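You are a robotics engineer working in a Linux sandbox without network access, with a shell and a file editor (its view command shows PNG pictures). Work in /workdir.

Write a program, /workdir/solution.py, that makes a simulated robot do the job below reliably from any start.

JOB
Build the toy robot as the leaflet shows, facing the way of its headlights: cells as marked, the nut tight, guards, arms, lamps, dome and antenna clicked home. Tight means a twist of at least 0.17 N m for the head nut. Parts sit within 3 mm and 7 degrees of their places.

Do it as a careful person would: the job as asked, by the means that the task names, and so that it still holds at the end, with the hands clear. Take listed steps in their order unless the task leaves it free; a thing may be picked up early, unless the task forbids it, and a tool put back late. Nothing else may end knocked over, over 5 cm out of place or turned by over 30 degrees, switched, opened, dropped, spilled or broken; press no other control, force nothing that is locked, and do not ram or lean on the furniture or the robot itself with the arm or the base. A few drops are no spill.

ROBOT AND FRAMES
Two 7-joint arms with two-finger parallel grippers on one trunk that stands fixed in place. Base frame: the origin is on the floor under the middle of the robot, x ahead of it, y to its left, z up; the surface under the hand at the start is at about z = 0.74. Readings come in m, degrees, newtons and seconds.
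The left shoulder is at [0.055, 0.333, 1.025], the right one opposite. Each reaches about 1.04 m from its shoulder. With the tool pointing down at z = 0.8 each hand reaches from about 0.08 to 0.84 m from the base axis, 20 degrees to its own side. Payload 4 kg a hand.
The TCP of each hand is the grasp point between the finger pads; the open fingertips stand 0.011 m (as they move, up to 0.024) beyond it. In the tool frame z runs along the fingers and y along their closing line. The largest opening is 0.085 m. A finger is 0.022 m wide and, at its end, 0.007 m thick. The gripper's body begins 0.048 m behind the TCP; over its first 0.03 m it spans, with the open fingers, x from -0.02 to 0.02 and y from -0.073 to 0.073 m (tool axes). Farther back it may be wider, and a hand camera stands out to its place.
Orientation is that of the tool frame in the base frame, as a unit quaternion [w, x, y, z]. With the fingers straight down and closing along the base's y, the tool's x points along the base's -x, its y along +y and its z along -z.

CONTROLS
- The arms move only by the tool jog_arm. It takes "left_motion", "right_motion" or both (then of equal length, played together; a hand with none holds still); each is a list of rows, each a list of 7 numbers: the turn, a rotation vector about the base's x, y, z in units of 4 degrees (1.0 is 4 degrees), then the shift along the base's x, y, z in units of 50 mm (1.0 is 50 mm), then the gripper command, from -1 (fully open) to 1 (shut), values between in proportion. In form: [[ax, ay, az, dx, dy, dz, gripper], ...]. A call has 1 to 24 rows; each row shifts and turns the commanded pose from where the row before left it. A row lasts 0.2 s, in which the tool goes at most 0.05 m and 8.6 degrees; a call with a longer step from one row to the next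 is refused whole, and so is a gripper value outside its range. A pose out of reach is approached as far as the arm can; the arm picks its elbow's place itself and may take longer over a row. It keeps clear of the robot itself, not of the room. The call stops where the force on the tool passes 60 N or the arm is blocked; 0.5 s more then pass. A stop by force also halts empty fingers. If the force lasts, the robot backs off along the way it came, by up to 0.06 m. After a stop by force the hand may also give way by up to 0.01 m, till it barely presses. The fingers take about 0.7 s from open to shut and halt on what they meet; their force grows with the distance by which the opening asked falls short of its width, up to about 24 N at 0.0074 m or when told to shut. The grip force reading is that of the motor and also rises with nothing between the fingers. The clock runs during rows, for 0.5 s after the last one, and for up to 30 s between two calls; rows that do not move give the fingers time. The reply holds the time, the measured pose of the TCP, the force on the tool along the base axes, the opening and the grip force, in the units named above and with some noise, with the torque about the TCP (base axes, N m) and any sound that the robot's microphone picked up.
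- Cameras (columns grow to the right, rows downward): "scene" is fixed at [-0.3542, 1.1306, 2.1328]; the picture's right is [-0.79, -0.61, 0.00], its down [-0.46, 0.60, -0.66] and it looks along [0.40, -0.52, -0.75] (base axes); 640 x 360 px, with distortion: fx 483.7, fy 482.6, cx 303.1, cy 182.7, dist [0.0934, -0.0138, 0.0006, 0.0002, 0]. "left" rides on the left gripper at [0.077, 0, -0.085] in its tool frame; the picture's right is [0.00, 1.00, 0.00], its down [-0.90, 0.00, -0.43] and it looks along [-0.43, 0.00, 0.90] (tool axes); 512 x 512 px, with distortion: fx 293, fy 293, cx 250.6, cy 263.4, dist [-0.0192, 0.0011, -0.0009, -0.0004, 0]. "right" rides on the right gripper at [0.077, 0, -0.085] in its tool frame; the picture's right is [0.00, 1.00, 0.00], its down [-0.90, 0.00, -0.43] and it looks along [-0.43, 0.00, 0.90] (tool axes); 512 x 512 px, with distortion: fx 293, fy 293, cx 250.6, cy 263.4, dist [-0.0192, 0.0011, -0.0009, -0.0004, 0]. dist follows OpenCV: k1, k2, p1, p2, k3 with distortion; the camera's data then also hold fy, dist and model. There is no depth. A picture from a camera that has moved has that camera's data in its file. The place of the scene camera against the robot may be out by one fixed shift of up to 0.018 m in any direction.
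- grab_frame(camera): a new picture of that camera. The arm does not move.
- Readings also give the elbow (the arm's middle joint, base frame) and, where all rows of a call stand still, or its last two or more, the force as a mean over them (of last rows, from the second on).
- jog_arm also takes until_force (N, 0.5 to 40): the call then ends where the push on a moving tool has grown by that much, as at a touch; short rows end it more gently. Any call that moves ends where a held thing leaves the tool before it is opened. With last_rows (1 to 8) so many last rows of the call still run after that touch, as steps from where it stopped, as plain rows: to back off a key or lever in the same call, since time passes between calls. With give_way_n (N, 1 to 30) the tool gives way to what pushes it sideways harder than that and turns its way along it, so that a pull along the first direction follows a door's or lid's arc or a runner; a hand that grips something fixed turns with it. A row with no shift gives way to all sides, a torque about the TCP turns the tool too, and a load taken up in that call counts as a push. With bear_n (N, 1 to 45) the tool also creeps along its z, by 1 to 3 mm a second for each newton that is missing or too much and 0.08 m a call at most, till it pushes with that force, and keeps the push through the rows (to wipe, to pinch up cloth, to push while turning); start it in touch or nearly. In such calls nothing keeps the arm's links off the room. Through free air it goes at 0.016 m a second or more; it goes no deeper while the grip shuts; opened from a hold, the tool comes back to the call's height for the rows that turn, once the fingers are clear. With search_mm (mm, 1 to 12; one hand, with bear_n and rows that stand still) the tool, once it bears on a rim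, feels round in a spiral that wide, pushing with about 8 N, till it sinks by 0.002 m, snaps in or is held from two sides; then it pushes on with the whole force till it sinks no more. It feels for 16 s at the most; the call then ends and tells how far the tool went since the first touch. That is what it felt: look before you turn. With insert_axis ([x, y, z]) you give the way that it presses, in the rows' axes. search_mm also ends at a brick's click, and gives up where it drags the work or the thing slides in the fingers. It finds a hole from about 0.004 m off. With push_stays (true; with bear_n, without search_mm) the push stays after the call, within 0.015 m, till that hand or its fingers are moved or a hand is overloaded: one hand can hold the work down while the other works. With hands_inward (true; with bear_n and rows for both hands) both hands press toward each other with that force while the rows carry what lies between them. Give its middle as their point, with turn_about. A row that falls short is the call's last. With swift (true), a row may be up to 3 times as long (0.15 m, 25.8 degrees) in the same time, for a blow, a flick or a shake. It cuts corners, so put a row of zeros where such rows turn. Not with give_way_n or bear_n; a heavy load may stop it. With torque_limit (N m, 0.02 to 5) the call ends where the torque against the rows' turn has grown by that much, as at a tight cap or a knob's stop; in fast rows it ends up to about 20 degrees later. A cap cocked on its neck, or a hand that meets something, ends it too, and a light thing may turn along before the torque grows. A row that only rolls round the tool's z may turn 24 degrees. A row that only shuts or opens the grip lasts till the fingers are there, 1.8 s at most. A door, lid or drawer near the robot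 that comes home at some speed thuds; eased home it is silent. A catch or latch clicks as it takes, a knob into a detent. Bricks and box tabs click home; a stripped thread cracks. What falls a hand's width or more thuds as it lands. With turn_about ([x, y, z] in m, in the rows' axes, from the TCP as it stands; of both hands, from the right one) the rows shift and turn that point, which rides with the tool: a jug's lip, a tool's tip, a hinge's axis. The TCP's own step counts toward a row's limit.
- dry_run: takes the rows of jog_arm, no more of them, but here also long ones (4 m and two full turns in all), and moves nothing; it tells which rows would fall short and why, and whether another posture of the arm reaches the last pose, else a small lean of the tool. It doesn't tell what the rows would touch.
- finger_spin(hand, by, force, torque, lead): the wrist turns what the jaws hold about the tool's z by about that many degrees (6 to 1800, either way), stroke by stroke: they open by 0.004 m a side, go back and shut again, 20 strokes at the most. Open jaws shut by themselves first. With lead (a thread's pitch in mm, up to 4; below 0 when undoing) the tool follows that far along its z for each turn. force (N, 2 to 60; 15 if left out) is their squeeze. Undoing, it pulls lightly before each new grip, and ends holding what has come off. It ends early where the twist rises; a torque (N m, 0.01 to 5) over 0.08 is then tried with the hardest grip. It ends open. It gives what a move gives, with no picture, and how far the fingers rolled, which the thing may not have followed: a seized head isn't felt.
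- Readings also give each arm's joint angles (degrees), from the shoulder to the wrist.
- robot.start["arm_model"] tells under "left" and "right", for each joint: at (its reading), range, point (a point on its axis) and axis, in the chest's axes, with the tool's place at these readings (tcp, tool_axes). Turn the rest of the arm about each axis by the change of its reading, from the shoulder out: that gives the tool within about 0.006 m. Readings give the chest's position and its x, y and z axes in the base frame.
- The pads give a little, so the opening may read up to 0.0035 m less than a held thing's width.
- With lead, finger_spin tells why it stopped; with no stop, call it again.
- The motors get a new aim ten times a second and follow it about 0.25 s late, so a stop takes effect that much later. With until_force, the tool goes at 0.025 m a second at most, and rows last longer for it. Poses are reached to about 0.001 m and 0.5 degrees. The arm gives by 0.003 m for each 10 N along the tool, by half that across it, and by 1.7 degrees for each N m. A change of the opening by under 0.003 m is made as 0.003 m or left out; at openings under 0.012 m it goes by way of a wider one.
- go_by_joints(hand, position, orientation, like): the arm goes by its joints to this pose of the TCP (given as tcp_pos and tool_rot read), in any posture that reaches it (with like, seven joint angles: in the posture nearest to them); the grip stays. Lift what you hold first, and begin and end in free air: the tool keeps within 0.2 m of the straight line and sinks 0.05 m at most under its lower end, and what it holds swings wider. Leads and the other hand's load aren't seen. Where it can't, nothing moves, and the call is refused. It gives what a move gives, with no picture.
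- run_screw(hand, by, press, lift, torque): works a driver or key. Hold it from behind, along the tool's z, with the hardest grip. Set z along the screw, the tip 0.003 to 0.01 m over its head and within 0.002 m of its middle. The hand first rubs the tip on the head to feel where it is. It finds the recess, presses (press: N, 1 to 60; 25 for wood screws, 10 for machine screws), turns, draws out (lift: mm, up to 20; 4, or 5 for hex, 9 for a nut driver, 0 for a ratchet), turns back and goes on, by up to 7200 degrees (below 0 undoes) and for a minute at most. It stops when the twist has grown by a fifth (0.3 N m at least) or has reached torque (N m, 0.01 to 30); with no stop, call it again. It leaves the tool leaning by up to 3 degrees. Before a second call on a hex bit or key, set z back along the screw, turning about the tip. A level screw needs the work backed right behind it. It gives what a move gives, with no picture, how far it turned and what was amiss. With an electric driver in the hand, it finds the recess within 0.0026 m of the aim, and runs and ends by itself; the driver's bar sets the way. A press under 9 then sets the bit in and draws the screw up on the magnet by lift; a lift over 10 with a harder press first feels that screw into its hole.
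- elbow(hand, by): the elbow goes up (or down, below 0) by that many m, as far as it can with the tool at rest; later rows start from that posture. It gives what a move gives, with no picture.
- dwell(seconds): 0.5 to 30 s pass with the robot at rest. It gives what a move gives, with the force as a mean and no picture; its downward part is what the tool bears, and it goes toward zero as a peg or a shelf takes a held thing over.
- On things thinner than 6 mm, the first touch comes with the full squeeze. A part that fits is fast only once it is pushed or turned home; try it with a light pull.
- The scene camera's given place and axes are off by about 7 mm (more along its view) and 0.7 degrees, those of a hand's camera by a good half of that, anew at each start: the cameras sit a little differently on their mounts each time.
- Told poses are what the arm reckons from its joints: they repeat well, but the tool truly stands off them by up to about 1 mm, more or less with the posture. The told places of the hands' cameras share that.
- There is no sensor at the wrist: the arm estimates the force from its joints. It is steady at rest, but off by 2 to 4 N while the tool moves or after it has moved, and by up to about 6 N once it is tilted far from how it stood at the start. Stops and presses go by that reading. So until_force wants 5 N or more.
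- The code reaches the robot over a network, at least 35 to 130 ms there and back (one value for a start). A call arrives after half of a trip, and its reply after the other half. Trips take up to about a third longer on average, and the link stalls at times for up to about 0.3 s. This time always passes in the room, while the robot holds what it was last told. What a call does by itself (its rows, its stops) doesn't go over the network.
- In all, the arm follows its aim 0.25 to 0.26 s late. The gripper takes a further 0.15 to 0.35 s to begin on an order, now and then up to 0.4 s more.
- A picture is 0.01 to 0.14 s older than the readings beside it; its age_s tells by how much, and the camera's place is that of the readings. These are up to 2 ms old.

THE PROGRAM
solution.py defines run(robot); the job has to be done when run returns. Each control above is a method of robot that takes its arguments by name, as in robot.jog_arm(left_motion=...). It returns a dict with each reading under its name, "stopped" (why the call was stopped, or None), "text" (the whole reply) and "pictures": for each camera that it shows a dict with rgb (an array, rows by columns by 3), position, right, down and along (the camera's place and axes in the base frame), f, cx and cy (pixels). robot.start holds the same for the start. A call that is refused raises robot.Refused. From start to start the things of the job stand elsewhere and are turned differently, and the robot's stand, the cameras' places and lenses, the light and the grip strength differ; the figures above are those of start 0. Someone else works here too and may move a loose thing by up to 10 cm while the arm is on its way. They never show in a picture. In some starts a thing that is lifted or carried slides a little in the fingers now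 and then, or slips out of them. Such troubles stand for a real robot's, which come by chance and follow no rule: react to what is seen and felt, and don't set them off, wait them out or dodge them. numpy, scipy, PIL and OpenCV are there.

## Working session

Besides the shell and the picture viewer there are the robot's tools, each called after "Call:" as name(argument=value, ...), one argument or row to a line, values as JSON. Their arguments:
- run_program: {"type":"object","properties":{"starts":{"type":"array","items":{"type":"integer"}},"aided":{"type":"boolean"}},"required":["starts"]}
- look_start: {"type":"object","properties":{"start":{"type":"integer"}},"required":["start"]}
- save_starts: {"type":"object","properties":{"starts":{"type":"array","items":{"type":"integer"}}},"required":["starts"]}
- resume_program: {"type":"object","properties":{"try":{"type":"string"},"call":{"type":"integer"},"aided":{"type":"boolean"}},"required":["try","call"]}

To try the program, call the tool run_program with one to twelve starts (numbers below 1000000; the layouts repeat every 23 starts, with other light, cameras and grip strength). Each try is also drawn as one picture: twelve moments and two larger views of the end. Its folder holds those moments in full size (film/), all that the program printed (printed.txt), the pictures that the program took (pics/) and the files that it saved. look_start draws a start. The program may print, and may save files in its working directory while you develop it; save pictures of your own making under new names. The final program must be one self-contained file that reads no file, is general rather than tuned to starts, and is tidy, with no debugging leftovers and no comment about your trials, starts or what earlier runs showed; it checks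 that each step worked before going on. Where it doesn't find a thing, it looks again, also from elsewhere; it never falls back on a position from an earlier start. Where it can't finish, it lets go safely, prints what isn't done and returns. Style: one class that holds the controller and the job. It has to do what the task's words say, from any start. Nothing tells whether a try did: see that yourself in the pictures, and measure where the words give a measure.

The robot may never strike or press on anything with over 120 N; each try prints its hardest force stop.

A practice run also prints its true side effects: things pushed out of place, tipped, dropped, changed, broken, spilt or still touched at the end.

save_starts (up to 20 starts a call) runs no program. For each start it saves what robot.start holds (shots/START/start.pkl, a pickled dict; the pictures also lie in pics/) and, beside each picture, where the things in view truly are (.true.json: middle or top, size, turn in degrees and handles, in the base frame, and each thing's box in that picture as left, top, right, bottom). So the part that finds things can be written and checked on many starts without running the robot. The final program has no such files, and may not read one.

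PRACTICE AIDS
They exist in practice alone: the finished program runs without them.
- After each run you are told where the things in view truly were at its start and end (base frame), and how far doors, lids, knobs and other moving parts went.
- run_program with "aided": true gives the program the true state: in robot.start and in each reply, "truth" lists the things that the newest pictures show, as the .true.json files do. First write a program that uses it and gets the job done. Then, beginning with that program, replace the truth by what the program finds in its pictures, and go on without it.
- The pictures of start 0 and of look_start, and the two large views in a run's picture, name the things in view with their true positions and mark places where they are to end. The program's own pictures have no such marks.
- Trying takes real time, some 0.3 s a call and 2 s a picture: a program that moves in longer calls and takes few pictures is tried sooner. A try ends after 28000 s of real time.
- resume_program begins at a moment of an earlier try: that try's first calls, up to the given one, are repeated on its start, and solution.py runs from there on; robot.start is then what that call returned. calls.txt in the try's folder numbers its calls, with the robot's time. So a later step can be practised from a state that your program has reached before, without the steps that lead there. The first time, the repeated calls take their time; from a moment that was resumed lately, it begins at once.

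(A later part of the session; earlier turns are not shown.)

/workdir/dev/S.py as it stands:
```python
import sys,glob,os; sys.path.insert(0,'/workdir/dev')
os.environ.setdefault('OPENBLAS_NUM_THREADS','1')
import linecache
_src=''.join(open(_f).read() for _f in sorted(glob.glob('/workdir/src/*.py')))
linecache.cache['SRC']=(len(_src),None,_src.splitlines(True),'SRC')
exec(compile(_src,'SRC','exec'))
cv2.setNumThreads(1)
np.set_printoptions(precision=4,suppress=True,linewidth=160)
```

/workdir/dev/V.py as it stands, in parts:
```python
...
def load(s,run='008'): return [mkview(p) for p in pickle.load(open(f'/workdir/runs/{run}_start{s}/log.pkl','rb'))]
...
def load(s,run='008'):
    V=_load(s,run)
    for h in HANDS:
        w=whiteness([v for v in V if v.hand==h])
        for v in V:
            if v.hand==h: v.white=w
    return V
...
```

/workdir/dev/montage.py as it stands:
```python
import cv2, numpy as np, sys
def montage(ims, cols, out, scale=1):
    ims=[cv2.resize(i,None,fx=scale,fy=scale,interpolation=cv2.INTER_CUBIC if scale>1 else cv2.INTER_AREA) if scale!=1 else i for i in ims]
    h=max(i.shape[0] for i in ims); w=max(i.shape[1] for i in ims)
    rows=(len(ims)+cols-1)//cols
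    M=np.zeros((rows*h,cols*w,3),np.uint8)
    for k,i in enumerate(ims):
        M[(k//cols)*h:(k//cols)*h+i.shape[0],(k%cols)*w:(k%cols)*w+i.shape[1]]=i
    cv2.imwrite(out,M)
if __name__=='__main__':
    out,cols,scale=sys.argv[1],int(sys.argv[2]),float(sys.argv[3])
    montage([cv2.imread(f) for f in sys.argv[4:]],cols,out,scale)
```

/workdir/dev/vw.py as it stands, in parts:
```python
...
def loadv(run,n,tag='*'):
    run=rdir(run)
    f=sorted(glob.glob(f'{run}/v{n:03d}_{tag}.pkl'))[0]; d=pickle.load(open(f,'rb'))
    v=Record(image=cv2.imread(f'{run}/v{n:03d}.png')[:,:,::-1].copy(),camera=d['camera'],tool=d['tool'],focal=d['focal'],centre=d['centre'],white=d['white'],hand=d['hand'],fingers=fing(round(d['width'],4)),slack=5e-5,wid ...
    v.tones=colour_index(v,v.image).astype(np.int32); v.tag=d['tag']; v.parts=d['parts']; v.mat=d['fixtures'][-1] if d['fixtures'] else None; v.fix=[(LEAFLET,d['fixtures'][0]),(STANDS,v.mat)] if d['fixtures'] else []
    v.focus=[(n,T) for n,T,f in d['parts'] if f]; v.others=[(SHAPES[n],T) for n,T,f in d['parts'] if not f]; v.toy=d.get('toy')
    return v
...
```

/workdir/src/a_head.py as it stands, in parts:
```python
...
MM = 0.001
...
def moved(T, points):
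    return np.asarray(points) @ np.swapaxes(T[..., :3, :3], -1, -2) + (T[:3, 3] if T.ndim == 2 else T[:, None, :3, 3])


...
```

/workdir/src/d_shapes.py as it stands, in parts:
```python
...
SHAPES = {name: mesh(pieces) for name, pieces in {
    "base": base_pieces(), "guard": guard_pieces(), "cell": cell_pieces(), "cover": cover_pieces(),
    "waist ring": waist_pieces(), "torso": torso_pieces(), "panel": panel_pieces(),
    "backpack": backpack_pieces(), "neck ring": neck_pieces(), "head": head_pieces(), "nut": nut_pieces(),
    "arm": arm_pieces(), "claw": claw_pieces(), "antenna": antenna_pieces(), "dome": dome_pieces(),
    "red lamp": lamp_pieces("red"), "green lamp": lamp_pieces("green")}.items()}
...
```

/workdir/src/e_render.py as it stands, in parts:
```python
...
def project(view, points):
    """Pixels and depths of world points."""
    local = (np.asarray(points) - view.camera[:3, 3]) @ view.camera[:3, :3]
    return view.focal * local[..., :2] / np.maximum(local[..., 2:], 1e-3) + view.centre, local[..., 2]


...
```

```bash
cd /workdir; sed -n '/^== cover/,/^== torso/p' runs/011_start80/log.txt | cut -c1-220; cat dev/p3.py dev/d1.py dev/V.py
```

```text
== cover  #197 t=300 cpu=35
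  take cover left cost 1.9 lean 46/45 open 77 at [0.29 0.42 0.75] up 13->0 tip [ 0. -4. 14.]
    v28 inspect False m=0.34 lead 4.14 merit 1.02
  !! SETBACK RuntimeError('the cover is not where it was') ['fetch', 'take', 'take', 'inspect', 'inspect']
== cover  #204 t=315 cpu=38
    RECOVER cover [0.28 0.42 0.76]
    recovered [0.29 0.42 0.75] merit 1.11
  take cover left cost 3.3 lean 38/36 open 77 at [0.29 0.42 0.75] up 13->0 tip [-0. 13. 11.]
    v31 inspect [0.2 -1.4 -0.5 | -0.1 -0.7 -0.2] m=0.87 lead 5.14 merit 1.01
  taken w=65.7/66.0
    v32 held [-0.6 0.0 -0.5 | 0.2 -0.3 0.2] m=0.81 n=293
    v32 toy [0.3 0.0 1.1 | 0.0 -0.0 0.0] m=0.81 
    v33 held [0.1 0.1 -0.1 | -0.1 0.0 -0.1] m=0.85 n=290
    v33 toy [-0.3 0.0 0.2 | 0.0 -0.0 0.1] m=0.83 
  lowered to -0.2 peck [0. 0. 0.] F [ 0.1 -1.4  1.3]
    v34 toy [0.4 0.3 0.0 | 0.0 0.0 -0.1] m=0.61 
  v34 CHECK cover True fast=False [0.2 0.0 -0.1 | 0.2 0.0 -0.1] m=0.75 share 0.96 ev 8882
== waist ring  #250 t=386 cpu=41
  take waist ring left cost 2.7 lean 36/36 open 56 at [0.43 0.59 0.74] up 1->0 tip [-1.  0. 10.]
    v35 inspect [0.3 -1.6 0.5 | -0.7 0.5 0.0] m=0.97 lead 9.00 merit 0.98
  taken w=45.9/45.5
    v36 held [-1.7 -0.0 0.8 | -0.0 -2.6 0.2] m=0.83 n=234
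    v36 toy [-0.2 -0.6 -0.4 | -0.0 0.0 0.0] m=0.73 
    v37 held [-0.0 0.1 -0.0 | -0.1 -0.1 -0.0] m=0.81 n=235
    v37 toy [0.1 -0.3 -0.1 | 0.0 -0.0 0.0] m=0.73 
  lowered to 0.1 peck [0. 0. 0.] F [2.1 0.2 5.7]
    v38 toy [0.3 0.3 -0.6 | 0.1 -0.1 -0.0] m=0.71 
  v38 CHECK waist ring True fast=False [-0.1 -0.4 0.2 | -0.0 0.3 -0.0] m=0.88 share 0.99 ev 4252
== torso  #286 t=446 cpu=44
# whole fetch chain, offline
from V import *
import sys
PJ={h:postures(h,PARKS[h]) for h in HANDS}
def desc(m):
    a,b=m.start@m.hold,m.goal@m.hold
    return '%.1f%s %d/%d w%.0f'%(m.cost,m.hand[0],angle(a[:3,2],-UP),angle(b[:3,2],-UP),m.width*1000)
class Fake(ToyBuilder):
    def __init__(s,mat,lf,found):
        ToyBuilder.__init__(s,Record(start={},Refused=KeyError)); s.mat=mat; s.fixtures=[(LEAFLET,lf),(STANDS,mat)]; found=list(found)
        for p in s.parts:
            k=[i for i,f in enumerate(found) if f[0]==p.kind.name][0]; p.T=found.pop(k)[1]; p.plain=True
        s.log=[]
    def take(s,part,move): s.held=part; s.log.append(desc(move)+(' x%.0f'%(moved(move.hold,finger_tip(move.width)*UP)[0]*1000) if part.kind.name=='arm' else ''))
    def set_down(s,goal):
        part=s.held; s.held=None; shape=part.kind.shape
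        part.T=standing(shape,aligning(goal[:3,:3]@side_of(goal)[2,:3],UP)@goal,np.r_[moved(goal,shape.middle)[:2],MAT_TOP]); s.log.append('>%d'%angle(goal[:3,2],UP))
def chain(name,mat,lf,found,only=None):
    B=Fake(mat,lf,found); res=[]; t0=time.time()
    for st in STEPS:
        B.log=[]; t=time.time()
        if only and not any(o in st.label for o in only): part=B.loose(st.kind)[0]; m=Record(cost=0)
        else:
            try: m=B.fetch(st); part=B.held
            except RuntimeError: m=Record(cost=99); part=B.loose(st.kind)[0]; B.log.append('FAILS')
        B.held=None; B.toy[st.label]=part; part.T=B.toy[st.parent].T@st.seat
        if len(B.log)>1 or m.cost>5 or st.gate and B.log: res.append('%s: %s'%(st.label,' '.join(B.log))+(' %.0fs'%(time.time()-t) if time.time()-t>8 else ''))
    print(name,'%.0fs'%(time.time()-t0),B.toy['base'].T[:2,3].round(2),round(heading(B.toy['base'].T)),' | '.join(res),flush=True)
if __name__=='__main__':
    only=[a for a in sys.argv[1:] if not a.isdigit()]
    for s in [int(a) for a in sys.argv[1:] if a.isdigit()]:
        mat,lf,out,cams=pickle.load(open(f'det{s}.pkl','rb')); chain(s,mat.T,lf.T,[(f.name,f.T) for f in out],only)
from c1 import *
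def homes(mat):
    return {'panel':mat@shift(*np.r_[PANEL_SLOT,0]*MM)@turn(2,180),'antenna':mat@shift(*np.r_[ANTENNA_BLOCK,0]*MM)}
def detect(s,run='008',verbose=True):
    V=load(s,run); t=time.time()
    for v in V: v.tones=colour_index(v,v.image).astype(np.int32)
    calibrate(V,[],(28,20,12,6,3))
    mat=find_mat(V); t1=time.time()-t
    lf=find_leaflet(V,mat.T); t2=time.time()-t
    B=[(LEAFLET,lf.T),(STANDS,mat.T)]; out=[]
    for name,k in [(n,k) for n,k in KINDS.items() for _ in range(k.count)]:
        t3=time.time()
        if name in homes(mat.T):
            for v in V: v.free=uncovered(v,B)
            F=[judged(k,homes(mat.T)[name],certainty([.002,.002,.0005],[3,3,2]),V,B)]
        else: F=[search(k,V,B,mat.T,k.lies)]
        if name=='base':
            m=Record(shape=SHAPES[name],T=F[0].T,prior=certainty([.02,.02,.0001],[.02,.02,5]))
            M=calibrate(V,[m],(8,6,4,3,2,1.5)); F[0].T=m.T
            mat=fit(MAT, mat.T, certainty((0.01, 0.01, 1e-4), (0.02, 0.02, 2)), V, [(m.shape,m.T)], (3, 2)); B[1]=(STANDS,mat.T)
        for f in F: f.name=name; f.time=time.time()-t3; B.append((SHAPES[name],f.T)); out.append(f)
    print(s,'mat %.2f leaflet %.2f t %.1f %.1f %.1f'%(mat.match,lf.match,t1,t2,time.time()-t),' '.join('%s:%.2f'%(f.name[:4],f.merit) for f in out))
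    return V,mat,lf,out,B
def sheet(V,out,B,size=150):
    ims=[]
    for f in out:
        sh=SHAPES[f.name]; c=moved(f.T,sh.middle)
        def q(v):
            uv,d=project(v,c); return d+(9 if uv.min()<20 or uv.max()>490 or uncovered(v,[])[int(uv[1]),int(uv[0])]<1 else 0)
        v=min(V,key=q)
        ims.append(label(draw(v,[(sh,f.T)],size=size,others=[b for b in B if b[1] is not f.T],half=sh.radius*1.2+.004),'%s %.2f %.2f'%(f.name[:5],f.merit,f.match)))
    return ims
if __name__=='__main__':
    ims=[]
    for s in map(int,sys.argv[1:]):
        V,mat,lf,out,B=detect(s); ims+=sheet(V,out,B)+[draw(V[0],[(LEAFLET,lf.T)],size=150)]
        pickle.dump((mat,lf,out,[(v.camera,v.tool) for v in V]),open(f'det{s}.pkl','wb'))
    montage(ims,11,'../view/d%s.png'%sys.argv[1])
from S import *
import pickle,geo,time,functools
from montage import montage
@functools.lru_cache(None)
def fing(w): return mesh(finger_pieces(w),20)
def mkview(p,cam=None):
    K=geo.camK(p); m=cv2.initUndistortRectifyMap(K,np.array(p['dist']),None,K,p['rgb'].shape[1::-1],cv2.CV_32FC1)
    im=cv2.remap(p['rgb'],*m,cv2.INTER_CUBIC,borderMode=cv2.BORDER_REPLICATE)
    h=p['hand']; c=pose(p['position'],Rotation.from_matrix(geo.camR(p)).as_matrix())
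    return Record(image=im,camera=(c if cam is None else cam).copy(),focal=np.array([p['f'],p['fy']]),centre=np.array([p['cx'],p['cy']]),hand=h,tool=c@inverse(MOUNT),told=c@inverse(MOUNT),opening=p['widths'][h],fingers=fing(round(p['widths'][h],4)),name=p.get('name'),truth=p.get('truth'),white=np.ones(3),slack=0.0005)
def load(s,run='008'): return [mkview(p) for p in pickle.load(open(f'/workdir/runs/{run}_start{s}/log.pkl','rb'))]
def draw(view,bodies,c=None,half=None,size=330,others=[],gam=0.8):
    s0,T0=bodies[0]
    c=moved(T0,s0.centre) if c is None else np.array(c); half=half or s0.radius*1.15
    uv,d=project(view,c); r=half/max(d,.01)*293; s=size/(2*r)
    M=np.array([[-s,0,size/2+s*uv[0]],[0,-s,size/2+s*uv[1]]])
    im=cv2.warpAffine((255*(np.clip(view.image,0,255)/255)**gam)[:,:,::-1].astype(np.uint8),M,(size,size),flags=cv2.INTER_CUBIC)
    for k,(sh,T) in enumerate(bodies):
        o=outline(view,sh,T,bystanders(view,sh,T,bodies+others),max(1,5/s))
        if o is None: continue
        for p in project(view,moved(T,o.points))[0]@M[:,:2].T+M[:,2]:
            cv2.circle(im,(int(p[0]*16),int(p[1]*16)),12,(0,255,0) if k==0 else (255,255,0),-1,cv2.LINE_AA,4)
    return im
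def at(x,y,z,yaw): return shift(x,y,z)@turn(2,yaw)
def label(im,t): cv2.putText(im,t,(2,12),0,0.42,(0,0,0),3); cv2.putText(im,t,(2,12),0,0.42,(255,255,255),1); return im
_load=load
def load(s,run='008'):
    V=_load(s,run)
    for h in HANDS:
        w=whiteness([v for v in V if v.hand==h])
        for v in V:
            if v.hand==h: v.white=w
    return V
PAL=np.array([(255,0,255),(110,130,140),(60,110,170),(255,140,40),(140,0,0),(0,0,255),(0,200,0),(0,128,255),(0,230,255),(220,220,220),(0,0,0),(190,255,220),(130,90,130),(0,130,150),(200,0,200),(40,40,40)],np.uint8)
def classes(v):
    F=COLOUR_FITS[colour_index(v,v.image)].copy(); F[...,0]=.3; return PAL[F.argmax(-1)]
```

```bash
cd /workdir/dev; ./py lg.py 011_start80 lamp nut -v | grep -v "toy \[" | cut -c1-170
```

```text
##### 011_start80
survey t=63 cpu=23 base [0.53 0.13] 4 missing [] unsure ['arm', 'nut', 'red lamp']

== nut  #487 t=760 cpu=68
 study nut
 v64 inspect [-20.5 -0.7 0.2 | -1.7 176.7 -0.3] m=0.91 lead 1.01 merit 0.79
 v65 inspect [-0.7 0.9 -0.0 | -0.0 0.1 -1.2] m=0.85 lead 1.05 merit 0.78
 take nut left cost 3.7 lean 27/63 open 36 at [0.58 0.31 0.75] up 90->0 tip [-5. 0. 13.]
 v66 inspect [-0.7 -0.3 0.0 | 0.0 1.3 1.0] m=0.84 lead 1.10 merit 0.75
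 SET DOWN nut [0.37 0.01 0.75]
 v67 held [-0.0 -0.1 -1.3 | 0.2 1.0 0.1] m=0.84 n=225
 v68 inspect [-0.6 0.7 0.0 | 0.6 -0.0 -0.0] m=0.73 lead 1.56 merit 0.80
 take nut left cost 1.3 lean 1/0 open 36 at [0.37 0.01 0.75] up 1->0 tip [0. 0. 8.]
 v69 inspect [-0.4 -1.1 0.0 | 0.9 -1.5 -0.0] m=0.86 lead 1.20 merit 0.64
 !! (the nut lies otherwise than planned) take, take
== nut  #529 t=824 cpu=72
 study nut
 v70 inspect False m=0.28 lead 1.09 merit 0.62
 !! (the nut is not where it was) inspect, inspect
== nut  #534 t=831 cpu=72
 RECOVER nut [0.37 0.01 0.76]
 recovered [0.36 0. 0.76] merit 0.78
 study nut
 v73 inspect [1.0 15.8 -0.0 | -0.3 -0.9 -98.1] m=0.68 lead 1.10 merit 0.83
 v74 inspect False m=0.39 lead 1.05 merit 0.80
 !! (the nut is not where it was) inspect, inspect
== nut  #552 t=859 cpu=75
 RECOVER nut [0.37 0.01 0.76]
 recovered [0.38 0.01 0.76] merit 0.76
 study nut
 v77 inspect [-9.7 -2.3 -12.4 | 92.1 69.6 -111.0] m=0.90 lead 1.01 merit 0.85
 v78 inspect [2.3 -1.2 0.1 | 0.6 -0.2 0.0] m=0.89 lead 1.01 merit 0.81
 take nut left cost 1.3 lean 1/0 open 36 at [0.37 0.01 0.75] up 1->0 tip [0. 0. 8.]
 v79 inspect [-0.7 0.0 0.0 | -0.2 0.8 0.0] m=0.85 lead 1.45 merit 0.88
 v80 held [0.0 -0.2 0.4 | 0.6 -0.2 0.1] m=0.78 n=241
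 v81 held [0.2 0.0 -0.3 | -0.0 -0.1 0.1] m=0.72 n=238
 lowered to 5.6  F [-1.4 -2.5 5.4]
 #596 t=922 {bear_n: 5, torque_limit: 0.15} F=[0.1 -3.5 6. ] z=995.8 w=24.8 | 
 #597 t=981 finger_spin {hand: left, by: 720, lead: 1.0, torque: 0.25, force: 20} F=[-0.5 -1. -0.5] z=994.6 w=37.3 | fingers rolled: 720.0 strokes: 5
 #598 t=1040 finger_spin {hand: left, by: 720, lead: 1.0, torque: 0.25, force: 20} F=[-1.7 -3.5 -0.7] z=993.7 w=37.3 | fingers rolled: 720.0 strokes: 5
 #599 t=1107 finger_spin {hand: left, by: 720, lead: 1.0, torque: 0.25, force: 20} the twist at the wrist rose to the torque asked for F=[-2.2 -1.8 0.1] z=993.2 w=37.3 | 
 v82 CHECK nut True fast=True [-0.1 -0.8 0.9 | -1.4 -0.2 0.0] m=0.72 share 1.00 ev 1194
== green lamp  #903 t=1541 cpu=107
 take green lamp right cost 9.8 lean 36/54 open 25 at [0.55 -0.15 0.76] up 90->0 tip [1. 0. 5.]
 v123 inspect [-0.5 -0.2 -0.1 | -0.2 0.6 -1.7] m=0.90 lead 1.46 merit 0.72
 SET DOWN green lamp [0.37 0.02 0.76]
 v124 held [1.2 0.3 -0.4 | -0.5 -0.2 -0.6] m=0.85 n=69
 v125 inspect False m=0.22 lead 1.20 merit 0.42
 !! (the green lamp is not where it was) inspect, inspect
== green lamp  #931 t=1592 cpu=110
 RECOVER green lamp [0.37 0.02 0.76]
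 recovered [0.37 0.01 0.75] merit 0.88
 study green lamp
 v128 inspect [-0.5 7.7 7.2 | 88.9 8.2 -2.9] m=1.00 lead 1.00 merit 0.81
 v129 inspect [0.7 -7.5 -7.3 | -90.2 -0.8 -1.8] m=0.41 lead 1.13 merit 0.72
 take green lamp left cost 2.1 lean 1/0 open 25 at [0.37 0.01 0.75] up 1->0 tip [4. 0. 3.]
 v130 inspect [-1.5 6.8 7.3 | 79.1 48.3 -46.3] m=0.56 lead 1.01 merit 0.68
 !! (the green lamp lies otherwise than planned) take, take
== green lamp  #959 t=1644 cpu=114
 study green lamp
 v131 inspect [2.1 -15.9 0.0 | -177.9 -8.4 -1.5] m=0.89 lead 1.19 merit 0.69
 v132 inspect [-1.1 16.6 0.0 | 177.6 6.1 1.5] m=1.00 lead 1.12 merit 0.68
 take green lamp left cost 2.9 lean 2/90 open 25 at [0.37 0.01 0.76] up 88->0 tip [5. 0. 12.]
 v133 inspect [-0.2 -0.8 0.0 | -0.9 -0.0 0.2] m=0.52 lead 1.16 merit 0.67
 v134 held [-0.5 -0.1 -1.2 | 0.2 2.7 0.0] m=0.42 n=149
 v135 held [-0.9 0.3 0.6 | -0.5 1.8 0.7] m=0.38 n=129
 #997 t=1702 {uf: 6} row 3 (left hand): touch F=[-1.5 2.3 0. ] z=965.2 w=14.9 | 
 lowered to 12.2  F [-1.5 2.2 0.3]
 v136 held [0.4 0.1 3.0 | -0.1 -17.2 0.4] m=0.41 n=120
 #1007 t=1713 {uf: 6} row 3 (left hand): touch F=[-3.2 1.4 -2.1] z=970.5 w=14.9 | 
 lowered to 11.3  F [-3.2 0.6 -0.7]
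 v137 held [-0.9 -0.1 1.0 | 0.2 -1.5 0.2] m=0.36 n=135
 !! (the green lamp has shifted too far in the fingers) insert, align
== green lamp  #1015 t=1721 cpu=121
 SET DOWN green lamp [0.36 0.04 0.75]
 v138 held [0.5 0.1 1.4 | -0.2 -28.6 -0.1] m=0.54 n=83
 v139 inspect [5.8 12.7 7.2 | 23.8 -93.6 64.4] m=0.98 lead 1.95 merit 0.80
 take green lamp left cost 3.3 lean 0/90 open 25 at [0.37 0.05 0.76] up 90->0 tip [-3. 0. 14.]
 v140 inspect [-4.8 -6.5 -7.1 | -88.7 -61.8 104.3] m=0.85 lead 1.18 merit 0.80
 !! (the green lamp lies otherwise than planned) take, take
== green lamp  #1036 t=1752 cpu=123
 study green lamp
 v141 inspect [3.5 7.1 7.1 | 91.9 -16.9 -42.8] m=1.00 lead 1.09 merit 0.52
 v142 inspect [1.8 -1.6 0.0 | -0.2 0.1 4.4] m=0.96 lead 1.09 merit 0.55
 take green lamp left cost 3.3 lean 0/90 open 25 at [0.37 0.05 0.76] up 90->0 tip [-3. 0. 14.]
 v143 inspect [-0.9 0.5 -0.1 | -0.4 0.3 -2.6] m=0.99 lead 1.10 merit 0.74
 v144 held [1.3 0.1 -2.8 | -0.3 -1.3 0.3] m=0.63 n=90
 v145 held [0.7 0.1 -0.7 | -0.0 1.2 -0.2] m=0.64 n=89
 #1071 t=1798 {uf: 6} row 4 (left hand): touch F=[-4.6 1.6 -1.5] z=964.7 w=14.9 | 
 lowered to 10.8  F [-4.6 1.6 -1.2]
 v146 held [0.7 -0.1 -0.5 | 0.2 0.9 -0.2] m=0.54 n=88
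 !! (the green lamp has shifted too far in the fingers) insert, align
== green lamp  #1079 t=1805 cpu=127
 SET DOWN green lamp [0.37 0.02 0.75]
 v147 held [-1.3 -0.0 0.7 | 0.0 -0.4 -0.0] m=0.81 n=89
 v148 inspect False m=0.32 lead 2.16 merit 0.51
 !! (the green lamp is not where it was) inspect, inspect
== green lamp  #1095 t=1831 cpu=127
 RECOVER green lamp [0.37 0.02 0.76]
 recovered [0.37 0.02 0.75] merit 0.80
 take green lamp left cost 2.1 lean 0/0 open 25 at [0.37 0.02 0.75] up 0->0 tip [4. 0. 3.]
 v151 inspect [-0.7 0.2 -0.1 | -0.3 0.0 -0.0] m=1.00 lead 9.00 merit 0.80
 v152 held [-0.2 -0.0 -0.5 | 0.2 0.9 0.1] m=0.81 n=82
 v153 held [0.2 0.1 -0.1 | -0.2 0.6 -0.1] m=0.58 n=84
 lowered to 2.2  F [-1.3 -3.1 8.2]
 #1132 t=1886 {bear_n: 24} F=[-5.6 -2.2 24.2] z=970.8 w=14.9 | heard: snap
 v154 CHECK green lamp True fast=True [0.0 -0.1 0.5 | 1.3 0.0 0.0] m=0.78 share 1.00 ev 281
== red lamp  #1136 t=1891 cpu=130
 study red lamp
 v155 inspect [0.1 1.0 -0.1 | -0.1 0.3 0.0] m=1.00 lead 1.30 merit 0.95
 take red lamp right cost 4.3 lean 17/72 open 25 at [0.36 0.38 0.76] up 89->0 tip [3. 0. 11.]
 v156 inspect [-0.6 -1.1 0.0 | 0.0 -0.1 0.6] m=0.80 lead 1.20 merit 0.93
 !! (the red lamp lies otherwise than planned) take, take
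== red lamp  #1148 t=1911 cpu=132
 study red lamp
 v157 inspect [-0.1 1.8 -0.0 | -0.0 0.1 -0.7] m=1.00 lead 1.29 merit 0.78
 take red lamp right cost 4.3 lean 17/72 open 25 at [0.36 0.38 0.76] up 89->0 tip [3. 0. 11.]
 v158 inspect [0.3 -1.7 0.0 | -0.0 0.1 0.7] m=0.84 lead 1.38 merit 0.91
 v159 held [1.0 0.2 -2.1 | -0.4 2.1 -0.0] m=0.66 n=126
 v160 held [-2.2 -0.0 3.4 | 0.1 -9.3 0.6] m=0.57 n=78
 #1180 t=1957 {uf: 6} row 4 (right hand): touch F=[0.6 1.7 5.3] z=974.6 w=14.9 | 
 lowered to 9.7  F [-1.2 2.1 5. ]
 v161 held [-2.9 0.2 3.1 | -0.4 2.1 -0.6] m=0.52 n=107
 !! (the red lamp has shifted too far in the fingers) insert, align
== red lamp  #1188 t=1964 cpu=135
 SET DOWN red lamp [0.37 0.04 0.75]
 v162 held [1.4 -0.2 -1.7 | 0.4 -0.3 0.6] m=0.60 n=76
 v163 inspect [1.5 -0.9 -0.1 | 0.0 0.1 -0.0] m=0.53 lead 1.25 merit 0.81
 take red lamp left cost 2.1 lean 0/1 open 25 at [0.37 0.04 0.75] up 0->1 tip [-4. 0. 3.]
 v164 inspect [2.8 -1.5 0.1 | -0.0 0.2 -0.0] m=0.55 lead 1.58 merit 0.90
 v165 held [2.3 -0.1 -0.0 | 0.1 3.0 0.0] m=0.47 n=92
 v166 held [0.5 0.2 -0.5 | -0.6 0.9 0.1] m=0.46 n=85
 #1230 t=2021 {uf: 6} row 5 (left hand): touch F=[-0.6 -5. -0.4] z=976.8 w=14.9 | 
 lowered to 6.7  F [-0.6 -5.2 -1. ]
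 v167 held [0.3 0.1 -0.5 | -0.2 0.8 -0.0] m=0.39 n=85
 !! (the red lamp has shifted too far in the fingers) insert, align
== red lamp  #1238 t=2027 cpu=138
 SET DOWN red lamp [0.36 0.04 0.75]
 v168 held [-0.4 -0.2 0.4 | 0.4 -0.8 0.1] m=0.74 n=88
 v169 inspect [0.1 -0.2 0.0 | -0.5 0.2 -0.0] m=1.00 lead 2.67 merit 0.98
 take red lamp left cost 2.1 lean 1/1 open 25 at [0.36 0.04 0.75] up 1->1 tip [4. 0. 3.]
 v170 inspect [-0.7 -1.1 0.1 | -0.0 0.1 -0.0] m=1.00 lead 2.99 merit 0.83
 v171 held [-0.9 0.0 -1.6 | -0.0 1.5 -0.1] m=0.78 n=83
 v172 held [1.3 -0.0 -0.8 | 0.1 3.2 -0.1] m=0.68 n=58
 !! (the red lamp has shifted too far in the fingers) insert, align
== red lamp  #1278 t=2082 cpu=140
 SET DOWN red lamp [0.37 0.02 0.75]
 v173 held [-1.1 0.0 0.9 | -0.1 -1.5 -0.0] m=0.77 n=85
 v174 inspect [0.2 0.8 0.0 | -0.0 0.1 0.0] m=1.00 lead 3.34 merit 0.93
 take red lamp right cost 2.1 lean 0/0 open 25 at [0.37 0.02 0.75] up 0->0 tip [4. 0. 3.]
 v175 inspect [-0.0 -0.3 0.0 | -0.3 -0.1 0.0] m=1.00 lead 7.19 merit 0.97
 v176 held [-0.4 0.1 -0.7 | -0.1 0.2 0.0] m=0.80 n=71
 v177 held [0.4 -0.0 -0.4 | 0.1 1.0 0.1] m=0.68 n=70
 lowered to 2.6  F [0.5 1.1 7.3]
 #1326 t=2155 {bear_n: 24} F=[-3.3 -2. 23.8] z=971.2 w=14.9 | heard: snap
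 v178 CHECK red lamp True fast=True [-0.1 0.6 0.8 | -0.1 0.3 0.0] m=0.76 share 1.00 ev 440
```

```bash
cd /workdir/dev; ./py vw.py size=266 80:64,64p,69,69p,70p,77,123,123p,125p,128,128p,129p,130,130p,133,133p,134,134p,139,140,143,143p,144,144p
```

```text
(no output)
```

View /workdir/view/a.png

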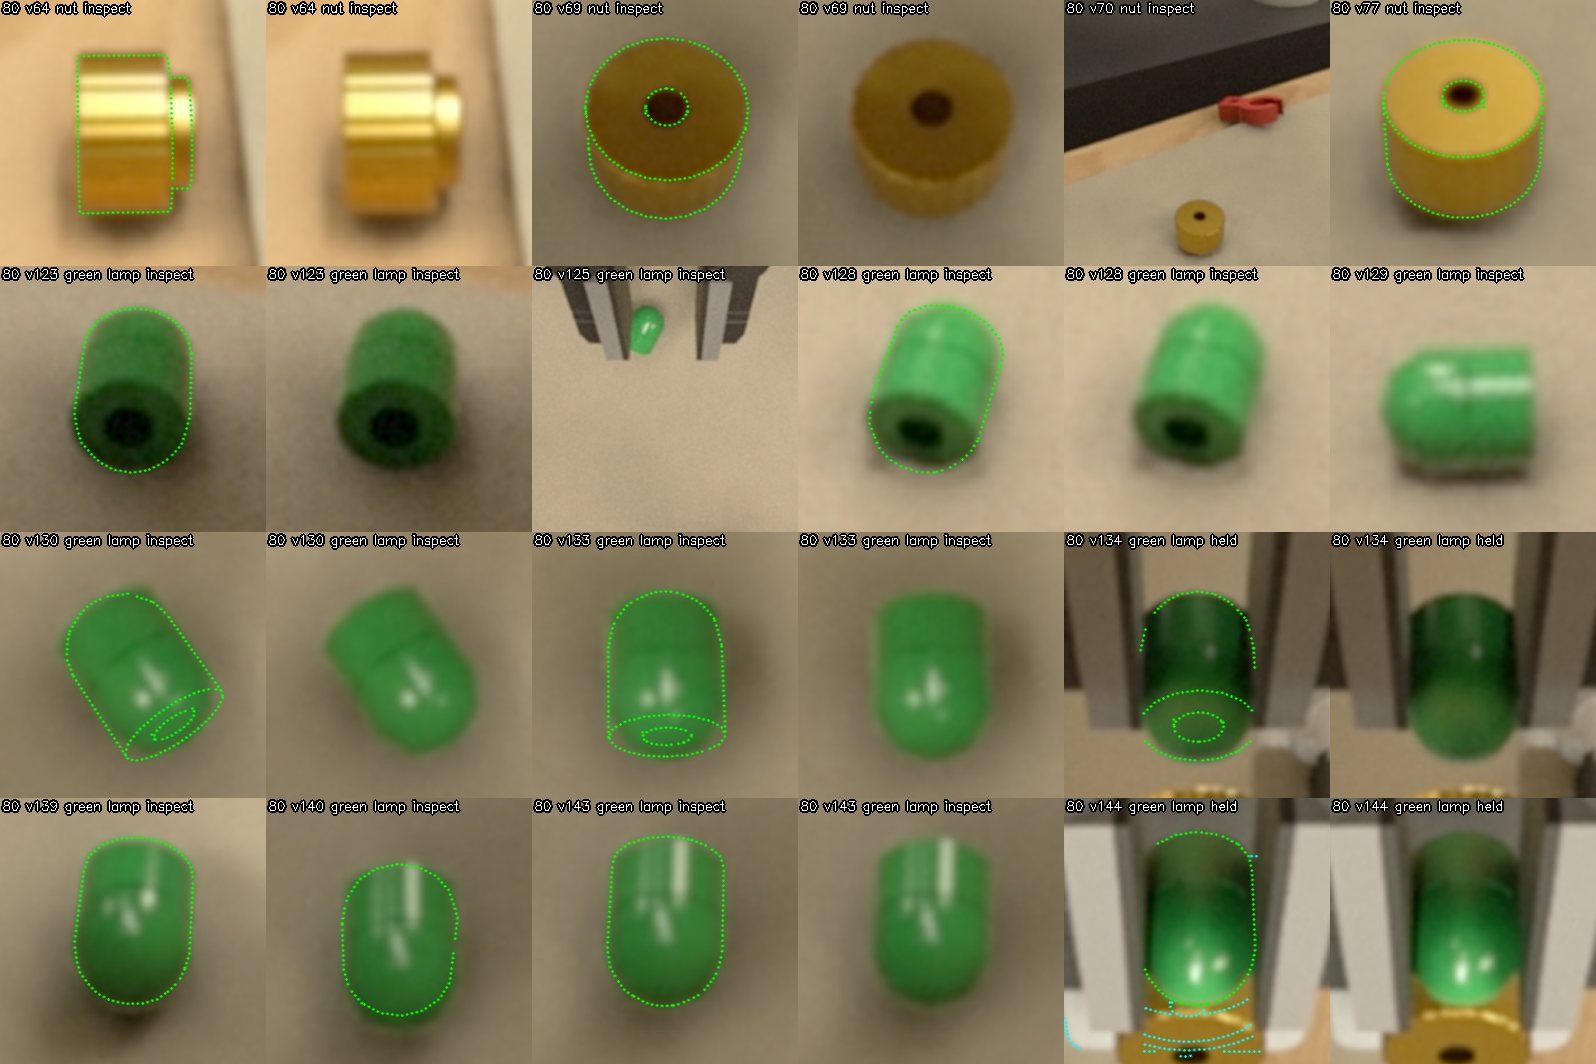

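```bash
cd /workdir/dev; cat S.py py build.py; cp -r ../src ../src_011; cat > h1.py <<'E'
from vw import *
for run,n,pt in (('80',69,(0,0,17.3)),('80',77,(0,0,17.3)),('80',79,(0,0,17.3))):
    v=loadv(run,n); name,T=v.focus[0]; uv,_=project(v,moved(T,np.array(pt)*MM)); c=v.image[int(round(uv[1])),int(round(uv[0]))].astype(float)
    r,g,b=c*128/v.white; t=r+g+b+45; print(n,c,100*np.log(t/429),300*(b-g)/t,300*(r-g)/t)
for run,n in (('80',123),('80',128)):
    v=loadv(run,n); name,T=v.focus[0]; uv,_=project(v,moved(T,SHAPES[name].centre)); x,y=uv.astype(int); P=cv2.blur(v.image[y-14:y+14,x-14:x+14].astype(np.float32),(3,3)).reshape(-1,3); P=P[np.argsort(P.sum(1))]
    for c in P[[0,15,60,120,200]]:
        r,g,b=c*128/v.white; t=r+g+b+45; print(n,c,100*np.log(t/429),300*(b-g)/t,300*(r-g)/t)
import glob
for f in sorted(glob.glob('/workdir/runs/01[01]*/v*_inspect.pkl')):
    d=pickle.load(open(f,'rb')); fo=[(n,T) for n,T,q in d['parts'] if q]
    if fo and fo[0][0]=='backpack' and fo[0][1][2,2]>.9:
        v=loadv(f.split('/')[-2],int(f.split('/')[-1][1:4])); uv,_=project(v,moved(fo[0][1],(0,0,.05))); c=v.image[int(round(uv[1])),int(round(uv[0]))].astype(float)
        r,g,b=c*128/v.white; t=r+g+b+45; print(f[14:],c,np.round([100*np.log(t/429),300*(b-g)/t,300*(r-g)/t]))
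E
./py h1.py; ls ../runs/01[01]*/v*_inspect.pkl | wc -l; ls ../runs/01[01]*/v*_held.pkl | wc -l; ls ../runs/01[01]*/v*_check.pkl | wc -l
```

```text
import sys,glob,os; sys.path.insert(0,'/workdir/dev')
os.environ.setdefault('OPENBLAS_NUM_THREADS','1')
import linecache
_src=''.join(open(_f).read() for _f in sorted(glob.glob('/workdir/src/*.py')))
linecache.cache['SRC']=(len(_src),None,_src.splitlines(True),'SRC')
exec(compile(_src,'SRC','exec'))
cv2.setNumThreads(1)
np.set_printoptions(precision=4,suppress=True,linewidth=160)
#!/bin/bash
cd /workdir/dev; PYTHONPATH=/workdir/dev:$PYTHONPATH exec python "$@"
import glob,sys
def source(upto='z'):
    return ''.join(open(f).read() for f in sorted(glob.glob('/workdir/src/*.py')) if f.split('/')[-1][0]<=upto)
if __name__=='__main__':
    s=source()
    if len(sys.argv)>1: s+='\n\n'+open(sys.argv[1]).read()
    open('/workdir/solution.py','w').write(s)
69 [21.  8.  1.] -182.27783514637593 -25.121343992036472 39.64277770339388
77 [14.  0.  0.] -204.03211484292694 0.0 57.91008810074447
79 [15.  3.  0.] -198.13226550325416 -13.288092145307193 45.20367318035698
123 [0.     2.1111 0.    ] -221.01988949290333 -13.084731510130066 -13.084731510130066
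123 [0.8889 2.6667 0.3333] -217.4349779256857 -13.263551734700167 -11.386419534593337
123 [2.2222 7.8889 0.8889] -204.17496370907284 -35.050478910103415 -31.331989524347726
123 [ 7.3333 15.7778  0.8889] -184.7616010972995 -62.89103405461527 -40.91832246931199
123 [ 9.1111 20.8889  5.1111] -168.45625410455034 -51.33615517797083 -47.901946947614206
128 [0.8889 9.     0.1111] -206.0772459694696 -47.24162813413425 -43.9696999145148
128 [ 6.1111 15.4444  3.    ] -182.68524712866892 -48.18841551318139 -43.098446673457474
128 [23.     43.7778 11.7778] -125.62532548542826 -66.67916242219569 -57.41640650775859
128 [34.3333 61.     19.5556] -99.56252642174684 -63.80858273529248 -58.04212221095686
128 [66.     78.5556 40.8889] -62.383863554954885 -29.845915504876256 -27.83080727910502
010_start32/v041_inspect.pkl [12.  3.  0.] [-202.  -14.   34.]
010_start48/v039_inspect.pkl [9. 4. 1.] [-198.  -14.   22.]
010_start51/v038_inspect.pkl [38. 21.  0.] [-150.  -62.   35.]
010_start53/v047_inspect.pkl [213. 159.  57.] [-11. -53.  16.]
010_start57/v037_inspect.pkl [15.  5.  0.] [-193.  -23.   38.]
011_start69/v040_inspect.pkl [58. 24.  0.] [-132.  -64.   55.]
011_start69/v041_inspect.pkl [14.  4.  2.] [-188.   -6.   39.]
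011_start69/v057_inspect.pkl [91. 59.  0.] [ -80. -100.   30.]
011_start69/v059_inspect.pkl [56. 31.  0.] [-119.  -78.   41.]
011_start69/v060_inspect.pkl [32. 15.  1.] [-160.  -48.   34.]
011_start69/v073_inspect.pkl [161. 104.  16.] [-36. -82.  20.]
011_start69/v074_inspect.pkl [63. 28.  0.] [-125.  -70.   51.]
011_start69/v075_inspect.pkl [9. 3. 0.] [-205.  -17.   22.]
011_start80/v043_inspect.pkl [16.  6.  2.] [-186.  -14.   34.]
011_start81/v048_inspect.pkl [18.  5.  0.] [-188.  -23.   47.]
255
395
148
```

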